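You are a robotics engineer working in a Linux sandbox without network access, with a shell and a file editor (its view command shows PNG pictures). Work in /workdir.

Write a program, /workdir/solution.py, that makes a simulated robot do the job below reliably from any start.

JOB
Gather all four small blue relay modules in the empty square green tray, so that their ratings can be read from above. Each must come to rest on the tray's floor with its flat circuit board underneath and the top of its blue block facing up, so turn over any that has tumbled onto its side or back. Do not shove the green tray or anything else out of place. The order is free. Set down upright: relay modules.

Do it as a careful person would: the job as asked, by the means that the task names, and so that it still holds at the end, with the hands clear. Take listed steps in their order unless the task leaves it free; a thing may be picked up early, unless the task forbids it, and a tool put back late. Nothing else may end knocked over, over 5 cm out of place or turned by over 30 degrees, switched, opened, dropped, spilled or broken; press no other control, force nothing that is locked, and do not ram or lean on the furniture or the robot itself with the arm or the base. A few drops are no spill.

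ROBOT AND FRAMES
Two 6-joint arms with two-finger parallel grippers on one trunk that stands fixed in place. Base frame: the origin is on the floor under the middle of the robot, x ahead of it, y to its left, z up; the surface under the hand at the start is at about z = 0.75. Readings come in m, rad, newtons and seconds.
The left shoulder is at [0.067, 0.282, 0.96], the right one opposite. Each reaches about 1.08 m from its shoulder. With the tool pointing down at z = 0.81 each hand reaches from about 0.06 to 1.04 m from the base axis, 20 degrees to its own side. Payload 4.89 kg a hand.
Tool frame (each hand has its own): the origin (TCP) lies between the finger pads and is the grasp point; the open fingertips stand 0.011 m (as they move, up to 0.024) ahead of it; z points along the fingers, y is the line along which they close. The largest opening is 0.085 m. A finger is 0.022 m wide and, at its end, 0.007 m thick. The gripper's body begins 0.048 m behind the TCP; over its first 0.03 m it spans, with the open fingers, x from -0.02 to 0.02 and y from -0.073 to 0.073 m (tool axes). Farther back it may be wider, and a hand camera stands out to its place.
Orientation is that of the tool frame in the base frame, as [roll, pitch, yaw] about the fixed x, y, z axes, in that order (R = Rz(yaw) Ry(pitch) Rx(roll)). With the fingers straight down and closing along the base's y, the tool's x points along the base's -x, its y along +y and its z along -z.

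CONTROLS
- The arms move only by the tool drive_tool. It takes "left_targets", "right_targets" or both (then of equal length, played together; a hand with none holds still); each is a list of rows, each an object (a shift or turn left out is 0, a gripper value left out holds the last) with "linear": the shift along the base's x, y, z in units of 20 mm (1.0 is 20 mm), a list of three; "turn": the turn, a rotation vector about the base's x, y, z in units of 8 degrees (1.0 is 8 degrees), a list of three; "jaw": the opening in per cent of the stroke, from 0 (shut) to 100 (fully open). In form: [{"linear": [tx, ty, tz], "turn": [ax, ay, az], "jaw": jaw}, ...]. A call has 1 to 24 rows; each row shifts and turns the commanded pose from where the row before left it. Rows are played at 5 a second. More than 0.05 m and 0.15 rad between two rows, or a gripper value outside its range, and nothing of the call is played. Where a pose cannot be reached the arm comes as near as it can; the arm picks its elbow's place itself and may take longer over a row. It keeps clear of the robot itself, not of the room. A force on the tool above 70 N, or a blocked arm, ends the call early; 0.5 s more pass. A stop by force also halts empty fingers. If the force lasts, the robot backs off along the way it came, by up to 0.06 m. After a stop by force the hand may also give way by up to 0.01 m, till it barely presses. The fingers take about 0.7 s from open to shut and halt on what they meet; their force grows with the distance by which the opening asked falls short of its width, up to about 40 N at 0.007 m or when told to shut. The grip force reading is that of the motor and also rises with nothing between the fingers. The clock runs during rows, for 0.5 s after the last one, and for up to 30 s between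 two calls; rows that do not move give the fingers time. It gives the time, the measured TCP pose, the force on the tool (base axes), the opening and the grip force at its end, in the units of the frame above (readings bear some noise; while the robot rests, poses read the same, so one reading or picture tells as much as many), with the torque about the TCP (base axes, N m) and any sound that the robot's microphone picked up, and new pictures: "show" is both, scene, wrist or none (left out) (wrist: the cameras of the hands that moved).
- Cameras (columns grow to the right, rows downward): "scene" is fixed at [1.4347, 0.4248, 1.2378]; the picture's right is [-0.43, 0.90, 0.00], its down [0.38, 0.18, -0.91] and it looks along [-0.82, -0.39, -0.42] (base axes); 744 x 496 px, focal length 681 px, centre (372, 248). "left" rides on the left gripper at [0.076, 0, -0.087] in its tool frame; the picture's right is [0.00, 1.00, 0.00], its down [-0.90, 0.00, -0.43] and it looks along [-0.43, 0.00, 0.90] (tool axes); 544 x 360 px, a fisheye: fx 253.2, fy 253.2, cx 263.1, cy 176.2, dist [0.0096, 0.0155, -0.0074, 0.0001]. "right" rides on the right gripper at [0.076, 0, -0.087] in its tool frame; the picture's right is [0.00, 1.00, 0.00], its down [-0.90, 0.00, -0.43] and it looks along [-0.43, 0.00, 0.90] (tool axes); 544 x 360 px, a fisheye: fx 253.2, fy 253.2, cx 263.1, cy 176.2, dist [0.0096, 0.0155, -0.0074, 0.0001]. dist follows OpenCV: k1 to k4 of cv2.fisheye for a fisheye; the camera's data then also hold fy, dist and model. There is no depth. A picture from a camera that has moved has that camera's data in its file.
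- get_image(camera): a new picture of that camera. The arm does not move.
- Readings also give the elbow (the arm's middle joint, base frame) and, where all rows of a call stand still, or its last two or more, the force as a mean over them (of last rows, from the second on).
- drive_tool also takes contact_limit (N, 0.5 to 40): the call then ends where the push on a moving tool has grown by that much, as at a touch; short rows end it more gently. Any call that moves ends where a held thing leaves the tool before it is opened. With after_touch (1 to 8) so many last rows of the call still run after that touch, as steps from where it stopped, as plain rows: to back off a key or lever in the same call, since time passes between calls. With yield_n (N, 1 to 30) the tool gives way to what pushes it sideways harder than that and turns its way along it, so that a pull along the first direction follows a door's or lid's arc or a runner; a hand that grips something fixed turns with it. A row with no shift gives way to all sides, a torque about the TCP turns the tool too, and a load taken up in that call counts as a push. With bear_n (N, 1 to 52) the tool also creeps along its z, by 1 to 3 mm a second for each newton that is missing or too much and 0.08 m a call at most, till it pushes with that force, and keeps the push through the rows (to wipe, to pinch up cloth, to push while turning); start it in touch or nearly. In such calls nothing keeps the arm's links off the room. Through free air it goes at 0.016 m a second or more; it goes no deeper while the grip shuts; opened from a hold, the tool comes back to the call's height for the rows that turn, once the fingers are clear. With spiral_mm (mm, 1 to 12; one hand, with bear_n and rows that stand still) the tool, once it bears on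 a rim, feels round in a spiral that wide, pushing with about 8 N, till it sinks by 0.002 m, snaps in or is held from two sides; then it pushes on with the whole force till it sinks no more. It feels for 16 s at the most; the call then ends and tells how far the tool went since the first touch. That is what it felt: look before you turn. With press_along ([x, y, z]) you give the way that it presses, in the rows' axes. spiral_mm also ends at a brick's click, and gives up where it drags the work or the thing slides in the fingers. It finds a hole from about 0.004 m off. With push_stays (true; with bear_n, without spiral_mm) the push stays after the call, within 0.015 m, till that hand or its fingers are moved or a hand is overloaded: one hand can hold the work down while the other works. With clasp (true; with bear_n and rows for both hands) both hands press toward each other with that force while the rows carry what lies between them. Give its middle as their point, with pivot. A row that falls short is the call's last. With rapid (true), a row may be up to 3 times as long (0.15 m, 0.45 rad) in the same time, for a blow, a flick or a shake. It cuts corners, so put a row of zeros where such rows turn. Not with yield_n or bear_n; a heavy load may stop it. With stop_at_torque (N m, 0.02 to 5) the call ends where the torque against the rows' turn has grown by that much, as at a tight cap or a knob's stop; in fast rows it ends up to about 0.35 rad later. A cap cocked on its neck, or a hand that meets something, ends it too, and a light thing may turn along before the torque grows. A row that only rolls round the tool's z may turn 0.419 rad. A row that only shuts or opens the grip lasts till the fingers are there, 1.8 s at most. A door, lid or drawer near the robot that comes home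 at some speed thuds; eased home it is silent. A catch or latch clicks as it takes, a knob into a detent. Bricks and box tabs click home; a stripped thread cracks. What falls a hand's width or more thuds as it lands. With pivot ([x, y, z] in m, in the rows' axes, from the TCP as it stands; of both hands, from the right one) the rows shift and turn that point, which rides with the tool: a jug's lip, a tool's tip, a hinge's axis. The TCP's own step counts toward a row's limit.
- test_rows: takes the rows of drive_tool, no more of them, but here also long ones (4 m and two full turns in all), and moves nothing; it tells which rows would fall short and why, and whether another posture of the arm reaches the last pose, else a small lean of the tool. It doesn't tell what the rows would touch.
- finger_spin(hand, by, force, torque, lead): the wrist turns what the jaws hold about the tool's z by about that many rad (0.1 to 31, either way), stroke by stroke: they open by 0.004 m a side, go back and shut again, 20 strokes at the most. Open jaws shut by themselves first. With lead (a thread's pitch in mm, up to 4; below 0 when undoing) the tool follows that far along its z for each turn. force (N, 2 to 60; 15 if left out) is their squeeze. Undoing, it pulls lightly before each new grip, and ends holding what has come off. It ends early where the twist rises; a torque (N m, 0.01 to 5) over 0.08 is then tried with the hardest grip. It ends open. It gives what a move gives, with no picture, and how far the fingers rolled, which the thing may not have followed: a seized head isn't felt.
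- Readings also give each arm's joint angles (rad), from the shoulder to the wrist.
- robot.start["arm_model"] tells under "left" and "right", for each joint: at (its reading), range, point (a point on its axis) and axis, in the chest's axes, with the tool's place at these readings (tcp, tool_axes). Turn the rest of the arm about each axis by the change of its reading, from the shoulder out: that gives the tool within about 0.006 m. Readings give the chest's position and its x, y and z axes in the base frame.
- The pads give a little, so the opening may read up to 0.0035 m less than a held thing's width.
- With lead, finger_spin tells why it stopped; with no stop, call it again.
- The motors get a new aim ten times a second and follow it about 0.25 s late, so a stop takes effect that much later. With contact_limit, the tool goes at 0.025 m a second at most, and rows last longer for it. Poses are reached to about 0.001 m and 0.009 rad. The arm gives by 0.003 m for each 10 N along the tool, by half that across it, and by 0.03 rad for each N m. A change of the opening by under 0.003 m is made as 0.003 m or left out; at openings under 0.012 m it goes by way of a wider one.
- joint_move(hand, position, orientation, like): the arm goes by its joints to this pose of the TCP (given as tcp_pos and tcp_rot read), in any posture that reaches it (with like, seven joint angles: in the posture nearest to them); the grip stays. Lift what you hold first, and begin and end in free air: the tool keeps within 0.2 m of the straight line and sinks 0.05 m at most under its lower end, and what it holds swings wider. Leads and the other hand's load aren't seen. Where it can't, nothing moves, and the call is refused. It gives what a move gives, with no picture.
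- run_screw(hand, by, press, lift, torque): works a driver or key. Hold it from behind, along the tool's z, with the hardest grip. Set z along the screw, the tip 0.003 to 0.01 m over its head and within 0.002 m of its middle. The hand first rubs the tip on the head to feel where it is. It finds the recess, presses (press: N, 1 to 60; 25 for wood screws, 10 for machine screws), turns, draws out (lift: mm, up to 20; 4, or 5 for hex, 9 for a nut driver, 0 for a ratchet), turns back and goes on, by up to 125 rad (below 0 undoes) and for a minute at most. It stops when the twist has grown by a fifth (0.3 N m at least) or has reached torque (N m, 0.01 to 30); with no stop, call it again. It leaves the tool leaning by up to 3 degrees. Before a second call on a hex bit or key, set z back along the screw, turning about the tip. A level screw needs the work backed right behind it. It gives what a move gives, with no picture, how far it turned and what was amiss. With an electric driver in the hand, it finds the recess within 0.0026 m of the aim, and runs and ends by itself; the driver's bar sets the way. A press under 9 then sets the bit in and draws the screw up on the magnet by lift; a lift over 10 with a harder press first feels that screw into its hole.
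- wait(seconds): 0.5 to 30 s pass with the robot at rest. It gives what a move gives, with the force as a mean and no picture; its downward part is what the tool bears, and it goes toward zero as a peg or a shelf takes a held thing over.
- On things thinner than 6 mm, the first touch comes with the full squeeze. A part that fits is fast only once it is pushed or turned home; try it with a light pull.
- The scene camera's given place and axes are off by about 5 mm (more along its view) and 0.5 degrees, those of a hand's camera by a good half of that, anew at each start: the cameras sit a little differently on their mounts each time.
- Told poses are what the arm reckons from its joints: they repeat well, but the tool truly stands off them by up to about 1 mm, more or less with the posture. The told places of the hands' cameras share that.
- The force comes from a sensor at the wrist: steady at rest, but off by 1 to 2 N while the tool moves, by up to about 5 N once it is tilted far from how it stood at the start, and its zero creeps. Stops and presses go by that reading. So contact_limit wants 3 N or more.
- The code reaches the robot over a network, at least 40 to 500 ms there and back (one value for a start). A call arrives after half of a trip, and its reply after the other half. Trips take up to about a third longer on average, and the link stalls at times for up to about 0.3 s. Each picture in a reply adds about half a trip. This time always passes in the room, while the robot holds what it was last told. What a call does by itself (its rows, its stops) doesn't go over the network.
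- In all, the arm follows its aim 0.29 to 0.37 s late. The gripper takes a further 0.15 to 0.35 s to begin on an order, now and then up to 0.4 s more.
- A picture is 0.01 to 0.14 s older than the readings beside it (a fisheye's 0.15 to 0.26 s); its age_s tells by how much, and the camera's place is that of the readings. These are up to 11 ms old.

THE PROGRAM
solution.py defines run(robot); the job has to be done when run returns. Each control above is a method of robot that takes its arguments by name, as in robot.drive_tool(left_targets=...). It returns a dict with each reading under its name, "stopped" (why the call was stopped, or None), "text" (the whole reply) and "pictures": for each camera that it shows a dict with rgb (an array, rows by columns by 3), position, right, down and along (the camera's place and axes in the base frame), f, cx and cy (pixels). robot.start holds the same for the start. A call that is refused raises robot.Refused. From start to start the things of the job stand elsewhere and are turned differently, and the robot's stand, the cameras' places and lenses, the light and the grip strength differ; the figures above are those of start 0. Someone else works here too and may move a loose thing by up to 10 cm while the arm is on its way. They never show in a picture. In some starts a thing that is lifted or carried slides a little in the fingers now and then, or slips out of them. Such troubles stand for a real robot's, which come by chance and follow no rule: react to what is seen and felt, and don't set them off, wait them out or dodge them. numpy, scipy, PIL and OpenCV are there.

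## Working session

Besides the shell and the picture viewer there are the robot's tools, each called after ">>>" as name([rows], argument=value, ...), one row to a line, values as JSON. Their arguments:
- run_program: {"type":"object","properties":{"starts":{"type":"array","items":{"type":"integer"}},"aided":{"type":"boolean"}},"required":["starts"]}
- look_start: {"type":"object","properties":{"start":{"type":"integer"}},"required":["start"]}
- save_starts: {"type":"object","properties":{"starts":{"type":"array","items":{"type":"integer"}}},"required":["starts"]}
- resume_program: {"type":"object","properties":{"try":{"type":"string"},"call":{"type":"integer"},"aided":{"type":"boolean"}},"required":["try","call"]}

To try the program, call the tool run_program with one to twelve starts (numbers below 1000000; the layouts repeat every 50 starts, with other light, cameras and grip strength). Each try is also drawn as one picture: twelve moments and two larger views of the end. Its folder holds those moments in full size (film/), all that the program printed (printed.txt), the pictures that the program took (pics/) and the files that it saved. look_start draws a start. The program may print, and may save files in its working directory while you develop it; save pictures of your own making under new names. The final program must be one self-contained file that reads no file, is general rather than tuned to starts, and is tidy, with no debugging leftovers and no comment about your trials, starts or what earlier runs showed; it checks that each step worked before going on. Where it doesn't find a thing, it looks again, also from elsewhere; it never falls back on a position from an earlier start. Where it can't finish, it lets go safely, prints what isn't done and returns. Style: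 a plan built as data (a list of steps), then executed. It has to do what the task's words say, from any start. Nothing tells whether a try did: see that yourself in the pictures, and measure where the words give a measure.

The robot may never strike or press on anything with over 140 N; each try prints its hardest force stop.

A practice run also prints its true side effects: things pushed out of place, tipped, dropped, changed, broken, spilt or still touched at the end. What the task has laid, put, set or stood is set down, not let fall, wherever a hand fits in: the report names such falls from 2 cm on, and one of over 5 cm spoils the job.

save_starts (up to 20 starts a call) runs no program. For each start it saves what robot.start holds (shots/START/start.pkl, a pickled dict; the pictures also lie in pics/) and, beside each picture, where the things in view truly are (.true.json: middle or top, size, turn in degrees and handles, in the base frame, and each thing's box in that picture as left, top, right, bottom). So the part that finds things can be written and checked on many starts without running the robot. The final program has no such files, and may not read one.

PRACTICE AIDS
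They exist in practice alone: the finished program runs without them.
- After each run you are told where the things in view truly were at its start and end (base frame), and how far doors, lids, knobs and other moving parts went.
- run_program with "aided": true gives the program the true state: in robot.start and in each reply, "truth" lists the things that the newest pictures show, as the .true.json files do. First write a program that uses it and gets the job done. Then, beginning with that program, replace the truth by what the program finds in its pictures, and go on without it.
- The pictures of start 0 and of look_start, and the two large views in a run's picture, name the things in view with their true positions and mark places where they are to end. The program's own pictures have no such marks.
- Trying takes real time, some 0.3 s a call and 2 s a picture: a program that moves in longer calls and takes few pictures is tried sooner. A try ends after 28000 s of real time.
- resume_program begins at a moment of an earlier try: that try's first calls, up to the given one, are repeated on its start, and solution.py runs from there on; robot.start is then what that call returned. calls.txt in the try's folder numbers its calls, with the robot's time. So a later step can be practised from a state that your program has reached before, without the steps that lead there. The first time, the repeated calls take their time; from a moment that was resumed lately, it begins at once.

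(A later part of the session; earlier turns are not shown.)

```bash
cd /workdir; cat src/d_stereo.py src/e_find.py
```

```text
# ---------------------------------------------------------------------------- stereo

MAP_CORNER, MAP_SIZE = np.array([0.0, -0.8]), (1400, 1600)  # one cell is a millimetre


def plane_grid(low, high, cell, height):
    xs, ys = np.meshgrid(np.arange(low[0], high[0], cell), np.arange(low[1], high[1], cell))
    return np.dstack([xs, ys, np.full_like(xs, height)])


class TopView:
    """A view redrawn on the table's plane, ready for stereo matching."""

    CELL = 1.6 * MM

    def __init__(self, view):
        self.eye = view.camera.p
        self.height = self.eye[2] - TABLE
        middle = view.on_plane(view.lens[2], view.lens[3], TABLE)[:2]
        self.corner = middle - 1.1 * self.height
        grid = plane_grid(self.corner, middle + 1.1 * self.height, self.CELL, TABLE)
        self.places = grid[..., :2]
        valid = (view.sample(view.visible, grid) > 0.99).astype(np.float32)
        shade = np.log(view.sample(blurred(view.rgb, 0.6), grid) + 25) * valid[..., None]
        local_mean = blurred(shade, 2.5) / (blurred(valid, 2.5)[..., None] + 1e-6)
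        self.detail = (shade - local_mean) * valid[..., None]
        levels = np.clip((blurred(shade, 0.6) - 3.2) * 100, 0, 255).astype(np.uint8)
        self.valid = ~grown(valid == 0, 3)
        contrast = cv2.morphologyEx(levels, cv2.MORPH_GRADIENT, disc(1)).max(axis=2)
        outshone = contrast < 0.35 * cv2.dilate(contrast, disc(7))  # these would take on their neighbour's height
        self.edges = (cv2.Canny(levels, 12, 24, L2gradient=True) > 0) & self.valid & ~outshone

    def warp_from(self, other, rise):
        """The other top view as it would show here if everything stood that far above the table."""
        mine, theirs = 1 - rise / self.height, 1 - rise / other.height
        origin = other.eye[:2] + (self.eye[:2] + (self.corner - self.eye[:2]) * mine - other.eye[:2]) / theirs
        matrix = np.c_[mine / theirs * np.eye(2), (origin - other.corner) / self.CELL]
        return cv2.warpAffine(other.detail, matrix, self.edges.shape[::-1],
                              flags=cv2.INTER_LINEAR | cv2.WARP_INVERSE_MAP)

    def edge_points(self, others):
        """This view's edges as points in space, without those that lie on the room's floor."""
        def window_sum(image):
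            return cv2.GaussianBlur(cv2.transform(image, np.ones((1, 3))), (9, 9), 2.0)[self.edges]

        rises = np.r_[-TABLE + np.array([-0.06, 0, 0.06]), self.height * (1 - 1 / np.arange(0.92, 2.6, 0.022))]
        energy = window_sum(self.detail ** 2)
        matches = np.empty((len(rises), len(others), len(energy)), np.float32)
        for (i, rise), (j, other) in itertools.product(enumerate(rises), enumerate(others)):
            warped = self.warp_from(other, rise)
            matches[i, j] = 2 * window_sum(warped * self.detail) / (window_sum(warped ** 2) + energy)
        scores = np.sort(matches, axis=1)[:, -2:].mean(axis=1)
        peak, best = scores.argmax(axis=0), scores.max(axis=0)
        away = np.abs(np.arange(len(rises))[:, None] - peak)
        rival = np.where(away > 5, scores, -1).max(axis=0)
        weights = np.exp(20 * (scores - best)) * (away <= 2)
        rise = rises @ weights / weights.sum(axis=0)
        sure = (best > 0.7) & (1 - rival > 1.4 * (1 - best) + 0.02)
        places = self.places[self.edges]
        points = np.c_[self.eye[:2] + (places - self.eye[:2]) * (1 - rise / self.height)[:, None], TABLE + rise]
        return points[sure & (rise > 0.003)]


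def stereo_points(tops):
    """Points on the edges of the things that stand on the table, as far as two views agree on them."""
    clouds = [top.edge_points(sorted(tops, key=lambda other: norm(other.eye - top.eye))[1:5]) for top in tops]
    points = np.vstack(clouds)
    support = sum(np.isfinite(cKDTree(cloud).query(points, distance_upper_bound=3 * MM)[0]) for cloud in clouds)
    points = points[(support >= 2) & (points[:, 2] > TABLE + 6 * MM)]
    return points[cKDTree(points).query_ball_point(points, 6 * MM, return_length=True) >= 10]


def bare_table(tops):
    """A mask of the map where the table's faint grain, and nothing else, shows alike in the views."""
    sums = 0
    for top in tops:
        grain = top.detail.mean(axis=2)
        faint = top.valid & ~grown(abs(grain) > 0.08, 5)
        layers = np.dstack([grain, grain ** 2, np.ones_like(grain)]) * faint[..., None]
        placing = np.c_[top.CELL * np.eye(2), top.corner - MAP_CORNER] / MM
        sums = sums + cv2.warpAffine(layers, placing, MAP_SIZE)
    total, squares, count = np.moveaxis(sums, -1, 0)
    return (blurred(total ** 2 - squares, 12) > 0.3 * blurred((count - 1) * squares, 12)) & (count > 2.5)


# ---------------------------------------------------------------------------- finding things

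# How a module can lie on a flat surface: upright, on either side, on its back, on either end.
RESTS = [turn(axis, np.radians(angle)) for axis, angle in
         ((Y, 0), (Y, 94), (Y, -94), (Y, 180), (X, 93), (X, -115))]
GOOD_MATCH, FAIR_MATCH = 0.75, 0.62


def relay_blueness(rgb):
    """The sky blue of a relay's block, as against the navy and violet of handles and cases."""
    r, g, b = np.moveaxis(rgb, -1, 0)
    return blueness(rgb) * ramp((g - r) / np.maximum(b - r, 1), 0.15, 0.3)


def underside(pose):
    return pose(MODULE_CORNERS)[:, 2].min()


def standing(R, place, surface):
    """The pose of a module that rests on a surface at the given height."""
    return Pose(np.r_[place[:2], surface - (MODULE_CORNERS @ R[2]).min()], R)


def tilt(R):
    return np.degrees(np.arccos(np.clip(R[2, 2], -1, 1)))


def within(pose, shape, margin, points):
    """Whether each point lies in the bounding box of a shape, grown by a margin."""
    local = pose.inverse()(points)
    return ((local > shape.min(axis=(0, 1)) - margin) & (local < shape.max(axis=(0, 1)) + margin)).all(axis=-1)


def boxes_of(poses):
    return [corners for pose in poses for corners in pose(MODULE)]


def match_of(patches, boxes):
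    """From 0 to 1: how fully the colour fills the model's outline without spilling over it."""
    filled, total = 0.0, 40.0
    for patch in patches:
        inside = patch.silhouette(boxes)
        core = ~grown(~inside, 1) & patch.usable
        reach = 2 + 5 * MM * patch.view.lens[0] / norm(boxes[0][0] - patch.view.camera.p)
        around = grown(inside, reach) & ~grown(inside, 1) & patch.usable
        filled += patch.tint[core].sum()
        total += core.sum() + patch.tint[around].sum()
    return filled / total


def spread_views(views, points, count):
    """A few near views that show the points from directions as different as can be."""
    centre = points.reshape(-1, 3).mean(axis=0)
    views, chosen = [view for view in views if view.share_seen(points) > 0.7], []

    def merit(view):
        way = view.camera.p - centre
        apart = min([norm(unit(way) - unit(other.camera.p - centre)) for other in chosen], default=1)
        return min(apart, 0.6) / norm(way) ** 2

    while views and len(chosen) < count:
        chosen.append(max(views, key=merit))
        views.remove(chosen[-1])
    return chosen


def coloured_spots(views, tint_of, size, heights):
    """Points that look coloured, in blobs of about that size, from most views; with those views."""
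    blobs, lines = [], []
    for view in views:
        pixels = size * view.lens[0] / (view.camera.p[2] - TABLE)
        blob = blurred(ramp(tint_of(blurred(view.rgb, 0.6)), 0.45, 0.95) * view.visible, 0.25 * pixels)
        peaks = (blob > 0.45) & (blob >= cv2.dilate(blob, np.ones((9, 9))))
        blobs.append(blob)
        lines += [[view.on_plane(*middle, height) for height in heights]
                  for middle in cv2.connectedComponentsWithStats(peaks.astype(np.uint8))[3][1:]]
    if not lines:
        return []
    lines = np.array(lines)
    colour = np.array([view.sample(blob, lines) for view, blob in zip(views, blobs)])
    weight = np.array([view.sample(view.visible, lines) * unit(view.camera.p - lines)[..., 2] ** 4 for view in views])
    support = (colour * weight).sum(axis=0) / (weight.sum(axis=0) + 0.4 * weight.max(axis=0) + 0.05)
    spots = []
    for line in np.argsort(-support.max(axis=1)):
        level = support[line].argmax()
        point = lines[line, level]
        on_map = (abs((point[:2] - MAP_CORNER) / MM / MAP_SIZE - 0.5) < 0.5).all()
        if on_map and support[line, level] > 0.3 and all(norm(point - other) > size for other, _ in spots):
            spots.append((point, [view for view, c in zip(views, colour[:, line, level]) if c > 0.4]))
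    return spots


def rough_poses(patches, shape, centre, orientations, cell):
    """For each orientation, the score and pose near the centre where the outline covers the most colour."""
    grids = [plane_grid(centre - 50 * cell, centre + 50.5 * cell, cell, centre[2] + rise)
             for rise in (-4 * MM, 0, 4 * MM)]
    maps = [[cv2.remap(((2 * patch.tint - 1) * patch.usable).astype(np.float32),
                       (patch.view.project(grid) - patch.corner).astype(np.float32), None, cv2.INTER_LINEAR)
             for grid in grids] for patch in patches]
    found = []
    for R in orientations:
        boxes, scores = shape @ R.T, 0
        for patch, levels in zip(patches, maps):
            way = centre - patch.view.camera.p
            outline = np.zeros((65, 65), np.float32)
            for corners in (boxes[..., :2] - boxes[..., 2:] * way[:2] / way[2]) / cell + 32:
                cv2.fillConvexPoly(outline, cv2.convexHull((corners * 16).astype(np.int32)), 1, shift=4)
            scores = scores + np.array([cv2.matchTemplate(level, outline, cv2.TM_CCORR) for level in levels])
        level, row, column = np.unravel_index(scores.argmax(), scores.shape)
        found.append((scores.max(), Pose(grids[level][row + 32, column + 32], R)))
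    return sorted(found, key=lambda item: -item[0])


def module_at(views, centre, others):
    """The pose of the module near a point, whichever way it lies, and how well it matches."""
    views = spread_views(views, centre + BLOCK, 4)
    if len(views) < 2:
        return None, 0.0
    patches = [Patch(view, centre, 40 * MM, blueness, boxes_of(others)) for view in views]
    guesses = []
    for rest in RESTS:
        ranked = rough_poses(patches, MODULE, centre, [turn(Z, a * np.pi / 12) @ rest for a in range(24)], MM)
        guesses += [ranked[0], next(g for g in ranked if not g[1].near(ranked[0][1], 1, 60))]
    bar = 0.7 * max(score for score, _ in guesses)
    if bar < 100:
        return None, 0.0
    fits = [fit_pose(patches, MODULE, pose, LEVEL, rounds=7) for score, pose in guesses if score >= bar]
    fits.sort(key=lambda fit: -fit[1])
    flat, flat_gain = fit_pose(patches, MODULE, fits[0][0], LEVEL)
    leaning, leaning_gain = max((fit_pose(patches, MODULE, pose, ANY_WAY, rounds=12) for pose, _ in fits[:3]),
                                key=lambda fit: fit[1])
    pose = leaning if leaning_gain > 1.01 * flat_gain and not leaning.near(flat, 1, 8) else flat
    match, height = match_of(patches, pose(MODULE)), underside(pose) - TABLE
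    if pose is flat and height < 1.5 * MM:
        pose, _ = fit_pose(patches, MODULE, pose.shifted(-height * Z), SLIDING, rounds=5)
    return pose, match if height > -8 * MM else 0.0


def find_modules(views, known, wanted, decoys):
    """The poses of up to so many modules other than the known ones.

    Where good matches are too few, fair ones are taken too, unless they lie at a known decoy.
    """
    good, fair = [], []
    for point, showing in coloured_spots(views, relay_blueness, 17 * MM, TABLE + np.arange(9, 150, 3) * MM)[:20]:
        if len(good) == wanted:
            break
        if not any(within(pose, MODULE, 4 * MM, point) for pose in known + good):
            pose, match = module_at(showing, point, known + good)
            if match > GOOD_MATCH:
                good.append(pose)
            elif match > FAIR_MATCH and all(norm(pose.p - decoy) > 0.02 for decoy in decoys):
                fair.append((match, pose))
    return (good + [pose for _, pose in sorted(fair, key=lambda item: -item[0])])[:wanted]


def track(views, shape, pose, ignore):
    """Refine the pose of the tray or a module that should lie about there; also tells how well it matches."""
    tint_of, hollow = (greenness, True) if shape is TRAY else (blueness, False)
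    patches = [Patch(view, pose.p, norm(shape).max() + 12 * MM, tint_of, ignore, hollow) for view in views]
    pose, _ = fit_pose(patches, shape, pose, SLIDING, rounds=16)
    return pose, match_of(patches, pose(shape))


def find_tray(views, ignore):
    for point, showing in coloured_spots(views, greenness, 80 * MM, [TABLE + 10 * MM])[:5]:
        centre = point - 10 * MM * Z
        showing = spread_views(showing, centre + TRAY, 4)
        if showing:
            patches = [Patch(view, centre, 0.12, greenness, ignore) for view in showing]
            _, pose = rough_poses(patches, TRAY, centre, [turn(Z, a * np.pi / 36) for a in range(18)], 3 * MM)[0]
            pose, match = track(showing, TRAY, Pose(np.r_[pose.p[:2], TABLE], pose.R), ignore)
            if match > GOOD_MATCH:
                return pose
    return None
```

```bash
cd /workdir; cat src/f_arms.py src/g_plan.py
```

```text
# ---------------------------------------------------------------------------- arms

SHOULDERS = {"left": np.array([0.06, 0.42, 0.96]), "right": np.array([0.06, -0.42, 0.96])}
UPPER_ARM, FOREARM, WRIST_OFFSET, WRIST_LINK, TOOL_LENGTH = 0.425, 0.392, 0.134, 0.1, 0.242
WIDE_OPEN = 0.085


class Setback(Exception):
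    """A step didn't work out, so the rest of its plan is void."""


class Posture:
    """How an arm stands with its TCP at a point and its fingers along a direction."""

    def __init__(self, hand, point, along):
        self.shoulder, self.point, self.along = SHOULDERS[hand], point, along
        wrist = point - TOOL_LENGTH * along
        way, offset = wrist - self.shoulder, -np.sign(self.shoulder[1]) * WRIST_OFFSET
        heading = np.arctan2(way[1], way[0]) - np.arcsin(offset / max(norm(way[:2]), WRIST_OFFSET))
        self.hinge = np.array([-np.sin(heading), np.cos(heading), 0])
        self.inward = unit(np.cross(self.hinge, along))
        self.wrist_joints = np.cumsum([wrist, WRIST_LINK * self.inward, -offset * self.hinge], axis=0)
        self.stretch = norm(self.wrist_joints[-1] - self.shoulder)

    def reaches(self):
        return 0.2 < self.stretch < UPPER_ARM + FOREARM - 6 * MM

    def elbow(self):
        cosine = (UPPER_ARM ** 2 + self.stretch ** 2 - FOREARM ** 2) / (2 * UPPER_ARM * self.stretch)
        raised = turn(self.hinge, -np.arccos(min(cosine, 1)))
        return self.shoulder + UPPER_ARM * raised @ unit(self.wrist_joints[-1] - self.shoulder)

    def roll(self, R):
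        """The angle of the last joint, which can't turn past half a turn either way."""
        return np.arctan2(np.cross(self.inward, R[:, 0]) @ self.along, self.inward @ R[:, 0])

    def tool(self, roll):
        x = turn(self.along, roll) @ self.inward
        return Pose(self.point, np.column_stack([x, np.cross(self.along, x), self.along]))


def posture_at(hand, tool):
    return Posture(hand, tool.p, tool.R[:, 2])


def line(hand, start, end, step=0.04):
    """Poses along a straight line; the hand turns the way round that its last joint allows."""
    ends = np.array([np.r_[tool.p, tool.R[:, 2], posture_at(hand, tool).roll(tool.R)] for tool in (start, end)])
    for count in range(int(norm(end.p - start.p) / step) + 1, 200):
        poses = [Posture(hand, state[:3], unit(state[3:6])).tool(state[6]) for state in np.linspace(*ends, count + 1)]
        if all(one.near(other, 0.05, 8) for one, other in zip(poses, poses[1:])):
            return poses[1:]
    raise Setback(f"the {hand} wrist can't turn that way")


class Arms:
    """Drives the arms along lists of poses and keeps their latest readings."""

    def __init__(self, robot):
        self.robot, self.reply = robot, robot.start
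        self.aims = {hand: self.tool(hand) for hand in HANDS}

    def tool(self, hand):
        return Pose(np.array(self.reply[f"{hand}_tcp_pos"], float),
                    Rotation.from_euler("xyz", self.reply[f"{hand}_tcp_rot"]).as_matrix())

    def opening(self, hand):
        return float(np.clip(self.reply[f"{hand}_gripper_width"], 0, WIDE_OPEN))

    def call(self, **arguments):
        try:
            self.reply = self.robot.drive_tool(**arguments)
        except self.robot.Refused as refusal:
            raise Setback(f"a move was refused: {refusal}") from refusal

    def follow(self, paths, **options):
        """Lead each hand through its poses. Returns why it was stopped on the way, if it was."""
        length = max(len(path) for path in paths.values())
        for first in range(0, length, 24):
            targets, ends = {}, {}
            for hand, path in paths.items():
                poses = [self.aims[hand], *(path + path[-1:] * length)[first:min(first + 24, length)]]
                ends[hand] = poses[-1]
                targets[f"{hand}_targets"] = [{"linear": ((after.p - before.p) / 0.02).tolist(),
                                               "turn": (np.degrees(turn_between(before.R, after.R)) / 8).tolist()}
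                                              for before, after in zip(poses, poses[1:])]
            self.call(**targets, **options)
            for hand, end in ends.items():
                # Rows add to the robot's own aim, which is told nowhere: keep the copy near the readings.
                tool = self.tool(hand)
                lag = np.r_[end.p - tool.p, turn_between(tool.R, end.R)]
                arrived = not self.reply["stopped"] and tool.near(end, 5 * MM, 3)
                self.aims[hand] = tool.nudged(0.6 * lag) if arrived else tool
            if self.reply["stopped"]:
                break
        return self.reply["stopped"]

    def set_jaw(self, hand, opening):
        self.call(**{f"{hand}_targets": [{"jaw": float(np.clip(100 * opening / WIDE_OPEN, 0, 100))}]})

    def look(self, *hands):
        """A view from each of these hands, once the arms have come to rest."""
        self.reply = self.robot.wait(seconds=0.5)
        return [View(self.robot.get_image(camera=hand)["pictures"][hand], hand, self.tool(hand), self.opening(hand))
                for hand in hands]


# ---------------------------------------------------------------------------- keeping clear

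MODULE_POINTS = surface_points([SOLDER_PINS, TERMINAL, BLOCK], 5 * MM)
WRIST_UNDERSIDE = 0.045 * np.array([-Z] + [turn(Z, k * np.pi / 5) @ turn(Y, dip) @ X
                                           for dip in (0, 0.5, 1.0) for k in range(10)])


@lru_cache(maxsize=None)
def hand_points(opening_mm):
    """Points on either pad and on the rest of the hand, in the tool frame."""
    boxes = finger_boxes(opening_mm * MM)
    return (surface_points(boxes[:2], 4 * MM), surface_points(boxes[2:4], 4 * MM),
            surface_points(boxes[4:] + HAND_FITTINGS, 13 * MM))


def arm_points(hand, tool, opening):
    """Points on either pad, on the rest of the hand, and on the wrist and forearm."""
    posture = posture_at(hand, tool)
    joints = [tool(-0.135 * Z), *posture.wrist_joints, (posture.wrist_joints[-1] + posture.elbow()) / 2]
    middles = np.vstack([np.linspace(a, b + 0.15 * (b - a), 4) for a, b in zip(joints, joints[1:])])
    return [*map(tool, hand_points(round(opening / MM))), (middles[:, None] + WRIST_UNDERSIDE).reshape(-1, 3)]


class HeightMap:
    """The heights of the obstacles, as they are and grown sideways and upward in steps."""

    STEP, MARGIN = 2 * MM, 20 * MM

    def __init__(self, points, boxes):
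        heights = np.zeros(MAP_SIZE[::-1], np.uint8)
        for corners in sorted(boxes, key=lambda corners: corners[:, 2].max()):
            outline = ((corners[:, :2] - MAP_CORNER) / MM).round().astype(np.int32)
            cv2.fillConvexPoly(heights, cv2.convexHull(outline), (corners[:, 2].max() - TABLE) / MM)
        np.maximum.at(heights, self.cells(points), np.clip((points[:, 2] - TABLE) / MM, 0, 230).astype(np.uint8))
        levels = [heights]
        for _ in range(round(self.MARGIN / self.STEP)):
            wider = cv2.dilate(levels[-1], disc(self.STEP / MM))
            levels.append(wider + (wider > 0) * np.uint8(self.STEP / MM))
        self.levels = np.dstack(levels)
        self.skyline = cv2.dilate(levels[-1], np.ones((35, 35), np.uint8))

    @staticmethod
    def cells(points):
        cells = np.clip(((points[..., :2] - MAP_CORNER) / MM + 0.5).astype(int), 0, np.subtract(MAP_SIZE, 1))
        return cells[..., 1], cells[..., 0]

    def crowding(self, points, wanted):
        """A cost for coming nearer to an obstacle than wanted."""
        clear = self.levels[self.cells(points)] < np.maximum((points[:, 2:] - TABLE) / MM, 1)
        gap, hits = clear.all(axis=0).sum() * self.STEP, (~clear[:, 0]).sum()
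        return 4 * max(1 - gap / wanted, 0) ** 2 + 4 * np.log1p(hits)

    def rise_to_clear(self, points):
        """How far the points have to go up to keep a wide berth from the table and all on it."""
        tops = TABLE + np.maximum(self.skyline[self.cells(points)] * MM, self.MARGIN)
        return (tops - points[:, 2]).max()


# ---------------------------------------------------------------------------- choosing a move

Grip = namedtuple("Grip", "cost tool width opening")  # the tool's pose is in the module's frame
Goal = namedtuple("Goal", "cost pose")
Move = namedtuple("Move", "cost hand module grip goal")

RELEASE_GAP = 6 * MM
MAX_LEAN = np.radians(68)
SLOTS = np.array([[x, y, 0] for x in (-18, 18) for y in (-22.2, 22.2)]) * MM
SOLID_PARTS = np.array([BOARD, TERMINAL, BLOCK])


def floor_cost(gap):
    """A cost for bringing the pads within that gap of the surface under a module."""
    return np.maximum(1 - gap / (6 * MM), 0) ** 2 * 0.6 + np.maximum(1 - gap / MM, 0)


def pad_reach(width, up):
    """How far the closed pads reach below the TCP; up is given in the tool's axes."""
    return -(pad_boxes(width) @ up).min()


def grips_along(axis, R, ups):
    """The grips of a tool turned by R, which closes along one of the module's axes."""
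    sides, depths = np.arange(-15, 16, 1.5) * MM, np.arange(-12, 12, 0.5) * MM
    sides += BLOCK.mean(axis=0) @ R[:, 0]
    spans = np.sort(SOLID_PARTS[:, [0, 7], axis])

    def covered(slack, lift=np.zeros(3)):
        """The area of each part that a pad covers, for each place of its tip."""
        areas = []
        for low, high in SOLID_PARTS[:, [0, 7]]:
            shares = np.insert(np.indices((12, 12)).reshape(2, -1).T + 0.5, axis, 0, axis=1) / 12
            x, _, z = ((low + shares * (high - low) - lift) @ R).T
            count = (abs(x - sides[:, None]) < 11 * MM + slack).astype(float) @ (z[:, None] < depths + slack)
            areas.append(count / len(x) * np.delete(high - low, axis).prod())
        return np.dstack(areas)

    surely, maybe = covered(-1.5 * MM), covered(2 * MM) > 0
    passed = sum(covered(2 * MM, height * MM * up) for up in ups for height in (0, 8, 16)) > 0
    best = {}
    for (i, j), parts in ((ij, maybe[ij]) for ij in zip(*np.nonzero(surely.any(axis=2)))):
        ends = spans[parts, 0].min(), spans[parts, 1].max()
        area = min(surely[i, j, abs(spans[:, k] - ends[k]) < 0.5 * MM].sum() for k in (0, 1))
        if area == 0:
            continue
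        width, middle = ends[1] - ends[0], np.mean(ends)
        tool = Pose(R @ [sides[i], 0, depths[j] - fingertip(width)] + middle * R[:, 1], R)
        gaps = [tool.p @ up - pad_reach(width, up @ R) - (MODULE_CORNERS @ up).min() for up in ups]
        shallow = max(1 - np.sqrt(surely[i, j] @ (1, 0.4, 1)) / (13 * MM), 0)
        cost = 24 * shallow ** 2 + 2 * np.exp(-np.sqrt(area) / (3 * MM)) + sum(map(floor_cost, gaps))
        grip = Grip(cost, tool, width, 2 * abs(spans[passed[i, j]] - middle).max() + RELEASE_GAP)
        if gaps[0] > MM and cost < best.get((i // 2, ends), (10,))[0]:
            best[i // 2, ends] = grip
    return list(best.values())


def grip_families(ups):
    """Lists of like grips for a module whose up direction, in its own frame, is one now and another later."""
    for axis, closing in enumerate(np.eye(3)):
        if abs(ups @ closing).max() > 0.65:
            continue
        down = -unit(ups.sum(axis=0) * (1 - closing))
        for lean in np.radians([0, 5, -5, 10, -10, 15, -15, 22, -22, 30, -30, 40, -40]):
            along = turn(closing, lean) @ down
            if (ups @ -along).min() < np.cos(MAX_LEAN - 0.1):
                continue
            tight = grips_along(axis, np.column_stack([np.cross(closing, along), closing, along]), ups)
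            grips = [grip._replace(cost=grip.cost + extra, opening=grip.opening + wider * MM)
                     for grip in tight for extra, wider in ((0.9, 1), (0, 9))]
            yield grips
            yield [grip._replace(tool=grip.tool @ Pose(np.zeros(3), turn(Z, np.pi))) for grip in grips]


def pose_cost(heights, hand, tool, opening, blocked):
    """What speaks against having a hand there: what it comes near or has met before, its lean and stretch."""
    posture, lean = posture_at(hand, tool), np.arccos(min(-tool.R[2, 2], 1))
    above = posture_at(hand, tool.shifted(0.1 * Z))
    roll = abs(posture.roll(tool.R))
    if lean > MAX_LEAN or roll > 2.9 or not (posture.reaches() and above.reaches()):
        return np.inf
    groups = arm_points(hand, tool, opening)
    lowest = min(points[:, 2].min() for points in groups[2:]) - TABLE
    return (sum(heights.crowding(points, wanted * MM) for points, wanted in zip(groups, (6, 6, 18, 22)))
            + (4 * max(1 - lowest / (18 * MM), 0)) ** 2 + 2 * sum(tool.near(other, 12 * MM, 20) for other in blocked)
            + lean ** 2 + 0.05 * roll + 0.5 * above.stretch + ramp(above.stretch, 0.78, 0.82))


def best_goal(heights, hand, held, opening, goals, blocked, bound=np.inf):
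    """The cheapest goal, with its whole cost, for a module held like that; None if none is under the bound."""
    best, grip = None, held.inverse()
    for goal in goals:
        if goal.cost < bound:
            tool = goal.pose @ grip
            gap = tool.p[2] - pad_reach(opening, tool.R[2]) - underside(goal.pose)
            cost = goal.cost + floor_cost(gap) + pose_cost(heights, hand, tool, opening, blocked)
            if cost < bound:
                best, bound = Goal(cost, goal.pose), cost
    return best


def best_move(heights, module, goals, blocked):
    """The cheapest way to take a module to one of the goals."""
    best, rests = Move(np.inf, None, module, None, None), {}
    for goal in sorted(goals, key=lambda goal: goal.cost):
        rests.setdefault(tuple(goal.pose.R[2].round(3)), []).append(goal)
    for up, goals in rests.items():
        if goals[0].cost >= best.cost:
            break
        picks = []
        for grips, hand in itertools.product(grip_families(np.array([module.R[2], up])), HANDS):
            pick = Move(best.cost - goals[0].cost, hand, module, None, None)
            for grip in sorted(grips, key=lambda grip: grip.cost):
                if grip.cost < pick.cost:
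                    cost = grip.cost + pose_cost(heights, hand, module @ grip.tool, grip.opening, blocked)
                    pick = pick._replace(cost=cost, grip=grip) if cost < pick.cost else pick
            picks += [pick] if pick.grip else []
        for pick in sorted(picks, key=lambda pick: pick.cost):
            goal = best_goal(heights, pick.hand, pick.grip.tool.inverse(), pick.grip.width + RELEASE_GAP,
                             goals, blocked, best.cost - pick.cost)
            if goal:
                best = pick._replace(cost=pick.cost + goal.cost, goal=goal.pose)
    return best


def way_out(heights, hand, tool, held, opening):
    """The nearly level shift that takes a gripped module best away from what it could catch on when lifted."""
    points = (tool @ held)(MODULE_POINTS) + 5 * MM * Z

    def cost(shift):
        on_the_way = max(pose_cost(heights, hand, tool.shifted(share * shift), opening, [])
                         + heights.crowding(points + share * shift, 4 * MM) for share in (0.3, 0.65, 1))
        return on_the_way + heights.crowding(points + shift, 16 * MM) + 10 * norm(shift)

    ahead = 20 * MM * unit(tool.R[:, 1] * (1, 1, 0)) + 3 * MM * Z
    return min([np.zeros(3)] + [turn(Z, k * np.pi / 2) @ ahead for k in range(4)], key=cost)


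def spaced_out(goals, distance, count):
    """The cheapest goals that differ from each other."""
    kept = []
    for goal in sorted(goals, key=lambda goal: goal.cost):
        if len(kept) < count and not any(goal.pose.near(other.pose, distance, 20) for other in kept):
            kept.append(goal)
    return kept


def tray_goals(heights, tray):
    """Places in the tray: its free slots, and at a higher cost wherever else a module fits in."""
    goals, nudges = [], np.arange(-12, 21, 2) * MM
    for slot, dx, dy, quarter in itertools.product(SLOTS, nudges, nudges, (0, 1)):
        pose = tray @ standing(turn(Z, quarter * np.pi / 2), slot - np.sign(slot) * (dx, dy, 0), TRAY_FLOOR)
        crowding = heights.crowding(pose(MODULE_POINTS), 6 * MM)
        if crowding < 2:
            off_slot = np.hypot(dx, dy) / MM + 15 * quarter
            goals.append(Goal(crowding + np.interp(off_slot, (0, 2, 6, 40), (0, 1, 8, 10)), pose))
    return [Goal(cost, pose.nudged(np.r_[0, 0, 0, angle * Z]))
            for cost, pose in spaced_out(goals, 1.5 * MM, 8) + spaced_out(goals, 8 * MM, 10) for angle in (0, np.pi)]


def work_left(R):
    """A cost for the moves that a module lying like that on the table still needs."""
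    return 7 + 12 * round(tilt(R) / 90)


def table_goals(heights, bare, near):
    """Roomy places on the bare table near the given points, for every way but on end."""
    free = bare & (heights.levels[..., 2] == 0)
    room = cv2.distanceTransform(free.astype(np.uint8), cv2.DIST_L2, 5)[::15, ::15] * MM
    spots = []
    for row, column in np.argwhere(room > 25 * MM):
        place = np.r_[MAP_CORNER + 15 * MM * np.array([column, row]), TABLE]
        cost = 3 * max(1 - room[row, column] / 0.06, 0) + sum(3 * norm(place - point) for point in near)
        spots.append(Goal(cost, Pose(place, np.eye(3))))
    return [Goal(cost + work_left(rest), standing(turn(Z, k * np.pi / 6) @ rest, spot.p, TABLE))
            for cost, spot in spaced_out(spots, 0.05, 5) for rest in RESTS[:4] for k in range(12)]
```

```bash
cd /workdir; cat src/h_job.py
```

```text
# ---------------------------------------------------------------------------- plans

MODULE_COUNT = 4
MAX_PLANS, MAX_SURVEYS = 50, 5
HOVER = 28 * MM
TOUCH_N = 4.0
SURVEY_HEIGHT, LOOK_HEIGHT = TABLE + 0.23, TABLE + 0.14
OTHER_HAND = dict(zip(HANDS, HANDS[::-1]))


def inspecting(hand, place):
    """Like every plan, a list of steps: each is the name of a method of Job, and its arguments."""
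    return [("park", OTHER_HAND[hand]),
            ("inspect", hand, place)]


def picking(hand, module, grip):
    return [("park", OTHER_HAND[hand]),
            ("travel", hand, (module @ grip.tool).shifted(HOVER * Z), grip.opening),
            ("centre_over_module", hand, module, grip),
            ("lower", hand),
            ("close", hand, module, grip),
            ("draw_out", hand),
            ("lift", hand)]


def placing(hand, goal):
    return [("park", OTHER_HAND[hand]),
            ("carry", hand, goal),
            ("centre_over_goal", hand, goal),
            ("set_down", hand),
            ("release", hand),
            ("lift", hand),
            ("inspect", hand, goal.p)]


def finishing(loaded_hands):
    letting_go = [(action, hand) for hand in loaded_hands for action in ("sink", "release", "lift")]
    return letting_go + [("park", hand) for hand in HANDS]


def pulled_into_reach(hand, tools):
    """The poses, shifted toward the shoulder together until the arm reaches them all."""
    inward = unit((SHOULDERS[hand] - tools[0].p) * (1, 1, 0))
    while max(posture_at(hand, tool).stretch for tool in tools) > UPPER_ARM + FOREARM - 10 * MM:
        tools = [tool.shifted(5 * MM * inward) for tool in tools]
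    return tools


def survey_stops(facing):
    """Poses for both hands that zigzag along three lanes, the cameras looking inward (1) or outward (-1)."""
    stops = []
    for lane, y in enumerate((0.2, 0.02, -0.16)):
        for k, x in enumerate(np.linspace(0.44, 0.86, 7)[::(-1) ** lane]):
            tools = [Pose(np.array([x, y + 0.27 * side + 0.025 * (-1) ** k, SURVEY_HEIGHT]),
                          turn(Z, -side * facing * np.pi / 2) @ POINTING_DOWN) for side in (1, -1)]
            stops.append({hand: pulled_into_reach(hand, [tool])[0] for hand, tool in zip(HANDS, tools)})
    return stops


def raised_to(tool, height):
    return tool.shifted(max(height - tool.p[2], 0) * Z)


# ---------------------------------------------------------------------------- what is known

class Bench:
    """What has been seen and learnt of the things on the table."""

    def __init__(self):
        self.tray = None
        self.modules = []  # the poses of those that aren't held
        self.inspected = []  # the poses that come from a close look
        self.placed = []  # the poses in which a module was set down
        self.decoys = []  # places where a close look showed no module
        self.blocked = []  # tool poses on the way to which the hand met something
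        self.obstacles = np.zeros((0, 3))
        self.bare = np.zeros(MAP_SIZE[::-1], bool)

    def others(self, module):
        return [other for other in self.modules if other is not module]

    def map_from(self, views, anew):
        """Map all that stands on the table, other than the tray and the modules."""
        tops = [TopView(view) for view in views]
        if anew:
            self.obstacles, self.bare = np.zeros((0, 3)), bare_table(tops)
        self.obstacles = np.vstack([self.obstacles, stereo_points(tops)])
        for module in self.modules:
            self.obstacles = self.obstacles[~within(module, MODULE, (8 if anew else 4.5) * MM, self.obstacles)]
        if self.tray:
            self.obstacles = self.obstacles[~within(self.tray, TRAY * (1, 1, 3), 8 * MM, self.obstacles)]

    def heights(self, without=None):
        walls = self.tray(TRAY_WALLS) if self.tray else []
        return HeightMap(self.obstacles, [*boxes_of(self.others(without)), *walls])

    def update_tray(self, tray):
        """Keep the slots as they were; at first they point to the farther shoulder. Tells if the tray moved."""
        far = max(SHOULDERS.values(), key=lambda shoulder: norm(shoulder - tray.p))
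        old, way = self.tray, self.tray.R[:, 1] if self.tray else tray.p - far
        R = max((turn(Z, k * np.pi / 2) @ tray.R for k in range(4)), key=lambda R: R[:, 1] @ way)
        tray = Pose(tray.p, R)
        moved = old is not None and not old.near(tray, 10 * MM, 5)
        if moved:
            self.modules = [tray @ old.inverse() @ pose if self.in_tray(pose.p) else pose for pose in self.modules]
        self.tray = tray
        return moved

    def in_tray(self, point):
        return self.tray is not None and within(self.tray, TRAY, 0.005, np.r_[point[:2], TABLE])

    def seated(self, module):
        """Whether a module stands upright on the tray's floor."""
        local = self.tray.inverse() @ module
        return (tilt(local.R) < 8 and underside(local) < TRAY_FLOOR + 4 * MM
                and abs(local(MODULE_CORNERS)[:, :2]).max() < TRAY_INSIDE + 3 * MM)

    def as_placed(self, module):
        return any(module.near(pose, 8 * MM, 20) for pose in self.placed)

    def settled(self, module):
        """Whether a module is seated where it leaves room for the others."""
        local = self.tray.inverse() @ module
        in_slot = norm((local.p - SLOTS)[:, :2]).min() < 5 * MM and abs(local.R[1, 1]) > 0.98
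        return self.seated(module) and (in_slot or self.as_placed(module))

    def goals(self, heights, place, below=np.inf):
        """Where a module can go from a place: the tray, or the table in ways that leave less work than that."""
        on_table = table_goals(heights, self.bare, [place, self.tray.p])
        goals = tray_goals(heights, self.tray) + [goal for goal in on_table if work_left(goal.pose.R) < below]
        return sorted(goals, key=lambda goal: goal.cost)

    def next_move(self):
        """The move that gains the most for its cost; a stray in the tray comes first."""
        moves = []
        for module in itertools.filterfalse(self.settled, self.modules):
            heights = self.heights(without=module)
            below = work_left(module.R) if self.as_placed(module) and not self.in_tray(module.p) else np.inf
            moves.append(best_move(heights, module, self.goals(heights, module.p, below), self.blocked))
        return min((move for move in moves if move.grip), default=None,
                   key=lambda move: move.cost - work_left(move.module.R) - 8 * self.in_tray(move.module.p))


# ---------------------------------------------------------------------------- doing the job

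class Job:
    """Makes one plan after another from what is known, and executes their steps."""

    def __init__(self, robot):
        self.arms, self.bench = Arms(robot), Bench()
        self.mounts = {}  # each camera's offset from its told place
        self.held = {}  # for a loaded hand, the module's pose in its tool frame
        self.doubts = []  # a hand and a place that it should look at
        self.surveys, self.tray_lost = 0, True

    def missing(self):
        return MODULE_COUNT - len(self.bench.modules) - len(self.held)

    def gathered(self):
        bench = self.bench
        return 0 if self.tray_lost else sum(bench.seated(m) and m in bench.inspected for m in bench.modules)

    def next_plan(self):
        """The steps to take next; none if the job is done or nothing more can be done."""
        bench = self.bench
        if self.doubts:
            return inspecting(*self.doubts.pop())
        if (self.tray_lost or self.missing()) and self.surveys < MAX_SURVEYS:
            return [("survey",)]
        if self.tray_lost or self.gathered() == MODULE_COUNT:
            return []
        for hand, held in self.held.items():
            heights, opening = bench.heights(), self.arms.opening(hand) + RELEASE_GAP
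            goals = bench.goals(heights, self.arms.tool(hand).p)
            goal = best_goal(heights, hand, held, opening, goals, bench.blocked)
            return placing(hand, goal.pose) if goal else []
        for module in bench.modules:
            if bench.in_tray(module.p) and module not in bench.inspected:
                return inspecting(min(HANDS, key=lambda hand: norm(SHOULDERS[hand] - module.p)), module.p)
        move = bench.next_move()
        if move is None:
            return []
        if move.module not in bench.inspected:
            return inspecting(move.hand, move.module.p)
        return picking(move.hand, move.module, move.grip) + placing(move.hand, move.goal)

    def execute(self, plan):
        """Take the steps in turn, until one of them doesn't work out."""
        for action, *arguments in plan:
            try:
                getattr(self, action)(*arguments)
            except Setback as setback:
                print(f"{action}: {setback}")
                return

    # Looking

    def view(self, hand, hide_load=True):
        return self.mounted(self.arms.look(hand)[0], hide_load)

    def mounted(self, view, hide_load=True):
        loaded = hide_load and view.hand in self.held
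        view.mount(self.mounts[view.hand], self.held[view.hand](1.3 * MODULE) if loaded else ())
        return view

    def survey(self):
        """Sweep both cameras over the table and map it anew, from other angles than the last time."""
        arms, bench, views = self.arms, self.bench, []
        self.surveys += 1
        for hand in HANDS:
            self.go(hand, raised_to(arms.aims[hand], SURVEY_HEIGHT))
            self.open(hand, WIDE_OPEN)
        for stop in survey_stops(facing=1 if self.surveys % 2 else -1):
            arms.follow({hand: line(hand, arms.aims[hand], tool) for hand, tool in stop.items()})
            views += arms.look(*HANDS)
        self.mounts = self.mounts or {hand: mount_offset([v for v in views if v.hand == hand]) for hand in HANDS}
        views = [self.mounted(view) for view in views]
        bench.modules = [module for module in bench.modules if bench.in_tray(module.p)]
        self.locate_tray(views)
        bench.modules += find_modules(views, bench.modules, self.missing(), bench.decoys)
        bench.map_from(views, anew=True)

    def locate_tray(self, views):
        tray = find_tray(views, boxes_of(self.bench.modules))
        self.tray_lost = tray is None
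        return tray is not None and not self.bench.update_tray(tray)

    def look_around(self, hand, place):
        """Four close views of a place, from as low as the things around it allow."""
        aim, heights = self.arms.aims[hand], self.bench.heights()
        roll = np.copysign(np.pi / 2, posture_at(hand, aim).roll(aim.R))
        over = Posture(hand, np.r_[place[:2], LOOK_HEIGHT], -Z).tool(roll)
        square = np.array([[20, 55, 0], [20, -55, 0], [-60, -55, 0], [-60, 55, 0]]) * MM
        stops = pulled_into_reach(hand, [Pose(corner, over.R) for corner in over(square)])
        round_trip = [tool for a, b in zip(stops, stops[1:] + stops[:1]) for tool in line(hand, a, b)]
        height = max(self.clear_height(heights, hand, tool, WIDE_OPEN) for tool in round_trip) + 0.01
        stops = pulled_into_reach(hand, [raised_to(stop, height) for stop in stops])
        self.travel(hand, stops[0], WIDE_OPEN)
        views = []
        for stop in stops:
            self.go(hand, stop)
            views.append(self.view(hand))
        return views

    def inspect(self, hand, place):
        """Look closely at a place, and believe what shows there."""
        bench = self.bench
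        at_tray = bench.in_tray(place)
        place = bench.tray.p if at_tray else place
        views = self.look_around(hand, place)
        if at_tray and not self.locate_tray(views):
            raise Setback("the tray is no longer where it was")
        for module in [module for module in bench.modules if norm((module.p - place)[:2]) < 0.045
                       or at_tray and bench.in_tray(module.p)]:
            bench.modules.remove(module)
            pose, match = module_at(views, module.p, bench.modules)
            if match > GOOD_MATCH:
                bench.modules.append(pose)
                bench.inspected.append(pose)
            else:
                bench.decoys.append(module.p)
        bench.modules += find_modules(views, bench.modules, self.missing(), bench.decoys)
        bench.map_from(views, anew=False)

    # Moving

    def clear_height(self, heights, hand, tool, opening):
        """The lowest height of the TCP at which the arm and its load keep well clear of everything."""
        points = arm_points(hand, tool, self.arms.opening(hand)) + arm_points(hand, tool, opening)
        if hand in self.held:
            points.append((tool @ self.held[hand])(MODULE_POINTS))
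        return tool.p[2] + heights.rise_to_clear(np.vstack(points))

    def follow(self, hand, path, **options):
        """Lead a hand along a path; only a move with a contact limit may end early."""
        if all(self.arms.aims[hand].near(tool, 0.3 * MM, 0.3) for tool in path):
            return
        stopped = self.arms.follow({hand: path}, **options)
        if hand in self.held and stopped:
            self.arms.set_jaw(hand, 0)
        if hand in self.held and self.arms.opening(hand) < 8 * MM:
            self.doubts.append((hand, (self.arms.tool(hand) @ self.held.pop(hand)).p))
            raise Setback("the module slipped out of the fingers")
        if stopped and not options:
            raise Setback(stopped)

    def go(self, hand, goal, step=0.04, **options):
        self.follow(hand, line(hand, self.arms.aims[hand], goal, step), **options)

    def feel_to(self, hand, goal, step):
        """Go to a pose, stopping at a touch. Returns how far above it the hand ends."""
        self.go(hand, goal, step, contact_limit=TOUCH_N)
        return self.arms.aims[hand].p[2] - goal.p[2]

    def back_off(self, hand, goal, reason):
        self.bench.blocked.append(goal)
        self.doubts.append((hand, goal.p))
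        self.lift(hand)
        raise Setback(reason)

    def open(self, hand, opening):
        if hand not in self.held and abs(self.arms.opening(hand) - opening) > 1.5 * MM:
            self.arms.set_jaw(hand, opening)

    def travel(self, hand, goal, opening):
        """Go up, across and down to a pose, feeling the way down where room is scarce. A load is carried low."""
        heights, start = self.bench.heights(), self.arms.aims[hand]
        step, climb, spare = (0.02, 0.02, 0.005) if hand in self.held else (0.04, 0, 0.03)
        path = [start, *line(hand, start, goal, step)]
        clear = np.array([self.clear_height(heights, hand, tool, opening) for tool in path])
        path = [raised_to(tool, spare + (clear - climb * abs(np.arange(len(path)) - row)).max())
                for row, tool in enumerate(path)]
        self.go(hand, path[0])
        self.open(hand, opening)
        self.follow(hand, path[1:])
        self.go(hand, raised_to(goal, clear[-1]))
        if self.feel_to(hand, goal, 4 * MM) > 5 * MM:
            self.back_off(hand, goal.shifted(-HOVER * Z), "the hand met something on its way down")

    def park(self, hand):
        place = SHOULDERS[hand] * (1, 1.4, 1) + (0.32, 0, 0.06)
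        if norm(self.arms.aims[hand].p - place) > 0.02:
            self.travel(hand, Posture(hand, place, -Z).tool(0), WIDE_OPEN)

    def lift(self, hand):
        self.go(hand, self.arms.aims[hand].shifted(HOVER * Z), 8 * MM)

    # Picking

    def centre_over_module(self, hand, module, grip):
        seen, match = track([self.view(hand)], MODULE, module, boxes_of(self.bench.others(module)))
        if match < FAIR_MATCH or not seen.near(module, 7 * MM, 8):
            self.doubts.append((hand, module.p))
            raise Setback("the module is no longer where it was")
        self.go(hand, (seen @ grip.tool).shifted(HOVER * Z))

    def lower(self, hand):
        goal = self.arms.aims[hand].shifted(-HOVER * Z)
        if self.feel_to(hand, goal, 2.5 * MM) > 2.5 * MM:
            self.back_off(hand, goal, "the fingers met something before they were around the module")

    def close(self, hand, module, grip):
        self.arms.set_jaw(hand, 0)
        if not 11 * MM < self.arms.opening(hand) < min(grip.opening - 2 * MM, 43 * MM):
            self.open(hand, grip.opening)
            self.back_off(hand, module @ grip.tool, "the fingers didn't close on a module")
        self.bench.modules.remove(module)
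        self.held[hand] = grip.tool.inverse()

    def draw_out(self, hand):
        aim = self.arms.aims[hand]
        shift = way_out(self.bench.heights(), hand, aim, self.held[hand], self.arms.opening(hand))
        self.feel_to(hand, aim.shifted(shift), 3 * MM)

    # Placing

    def carry(self, hand, goal):
        self.travel(hand, (goal @ self.held[hand].inverse()).shifted(HOVER * Z), self.arms.opening(hand))

    def centre_over_goal(self, hand, goal):
        bench = self.bench
        if bench.in_tray(goal.p):
            seen, match = track([self.view(hand)], TRAY, bench.tray, boxes_of(bench.modules))
            if match < GOOD_MATCH or not seen.near(bench.tray, 9 * MM, 5):
                self.doubts.append((hand, bench.tray.p))
                raise Setback("the tray doesn't show as it should")
            goal = seen @ bench.tray.inverse() @ goal
        self.go(hand, (goal @ self.held[hand].inverse()).shifted(HOVER * Z))

    def set_down(self, hand):
        """Lower the module until it touches, which it must not do too early."""
        goal = self.arms.aims[hand].shifted(-HOVER * Z)
        if self.feel_to(hand, goal.shifted(-7 * MM * Z), 1.5 * MM) > 18 * MM:
            self.back_off(hand, goal, "the module met something above its place")

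    def sink(self, hand):
        """Lower the load onto whatever lies under it."""
        aim = self.arms.aims[hand]
        self.feel_to(hand, aim.shifted((TABLE - aim.p[2]) * Z), 3 * MM)

    def release(self, hand):
        pose = self.arms.tool(hand) @ self.held.pop(hand)
        self.open(hand, self.arms.opening(hand) + RELEASE_GAP)
        self.bench.modules.append(pose)
        self.bench.placed.append(pose)


def run(robot):
    job = Job(robot)
    for _ in range(MAX_PLANS):
        plan = job.next_plan()
        if not plan:
            break
        job.execute(plan)
    job.execute(finishing(job.held))
    left = MODULE_COUNT - job.gathered()
    if job.tray_lost:
        print("Not done: the green tray wasn't found.")
    elif left:
        print(f"Not done: {left} of the relay modules aren't upright in the tray; {job.missing()} weren't found.")
    else:
        print("All four relay modules stand upright in the tray.")
```

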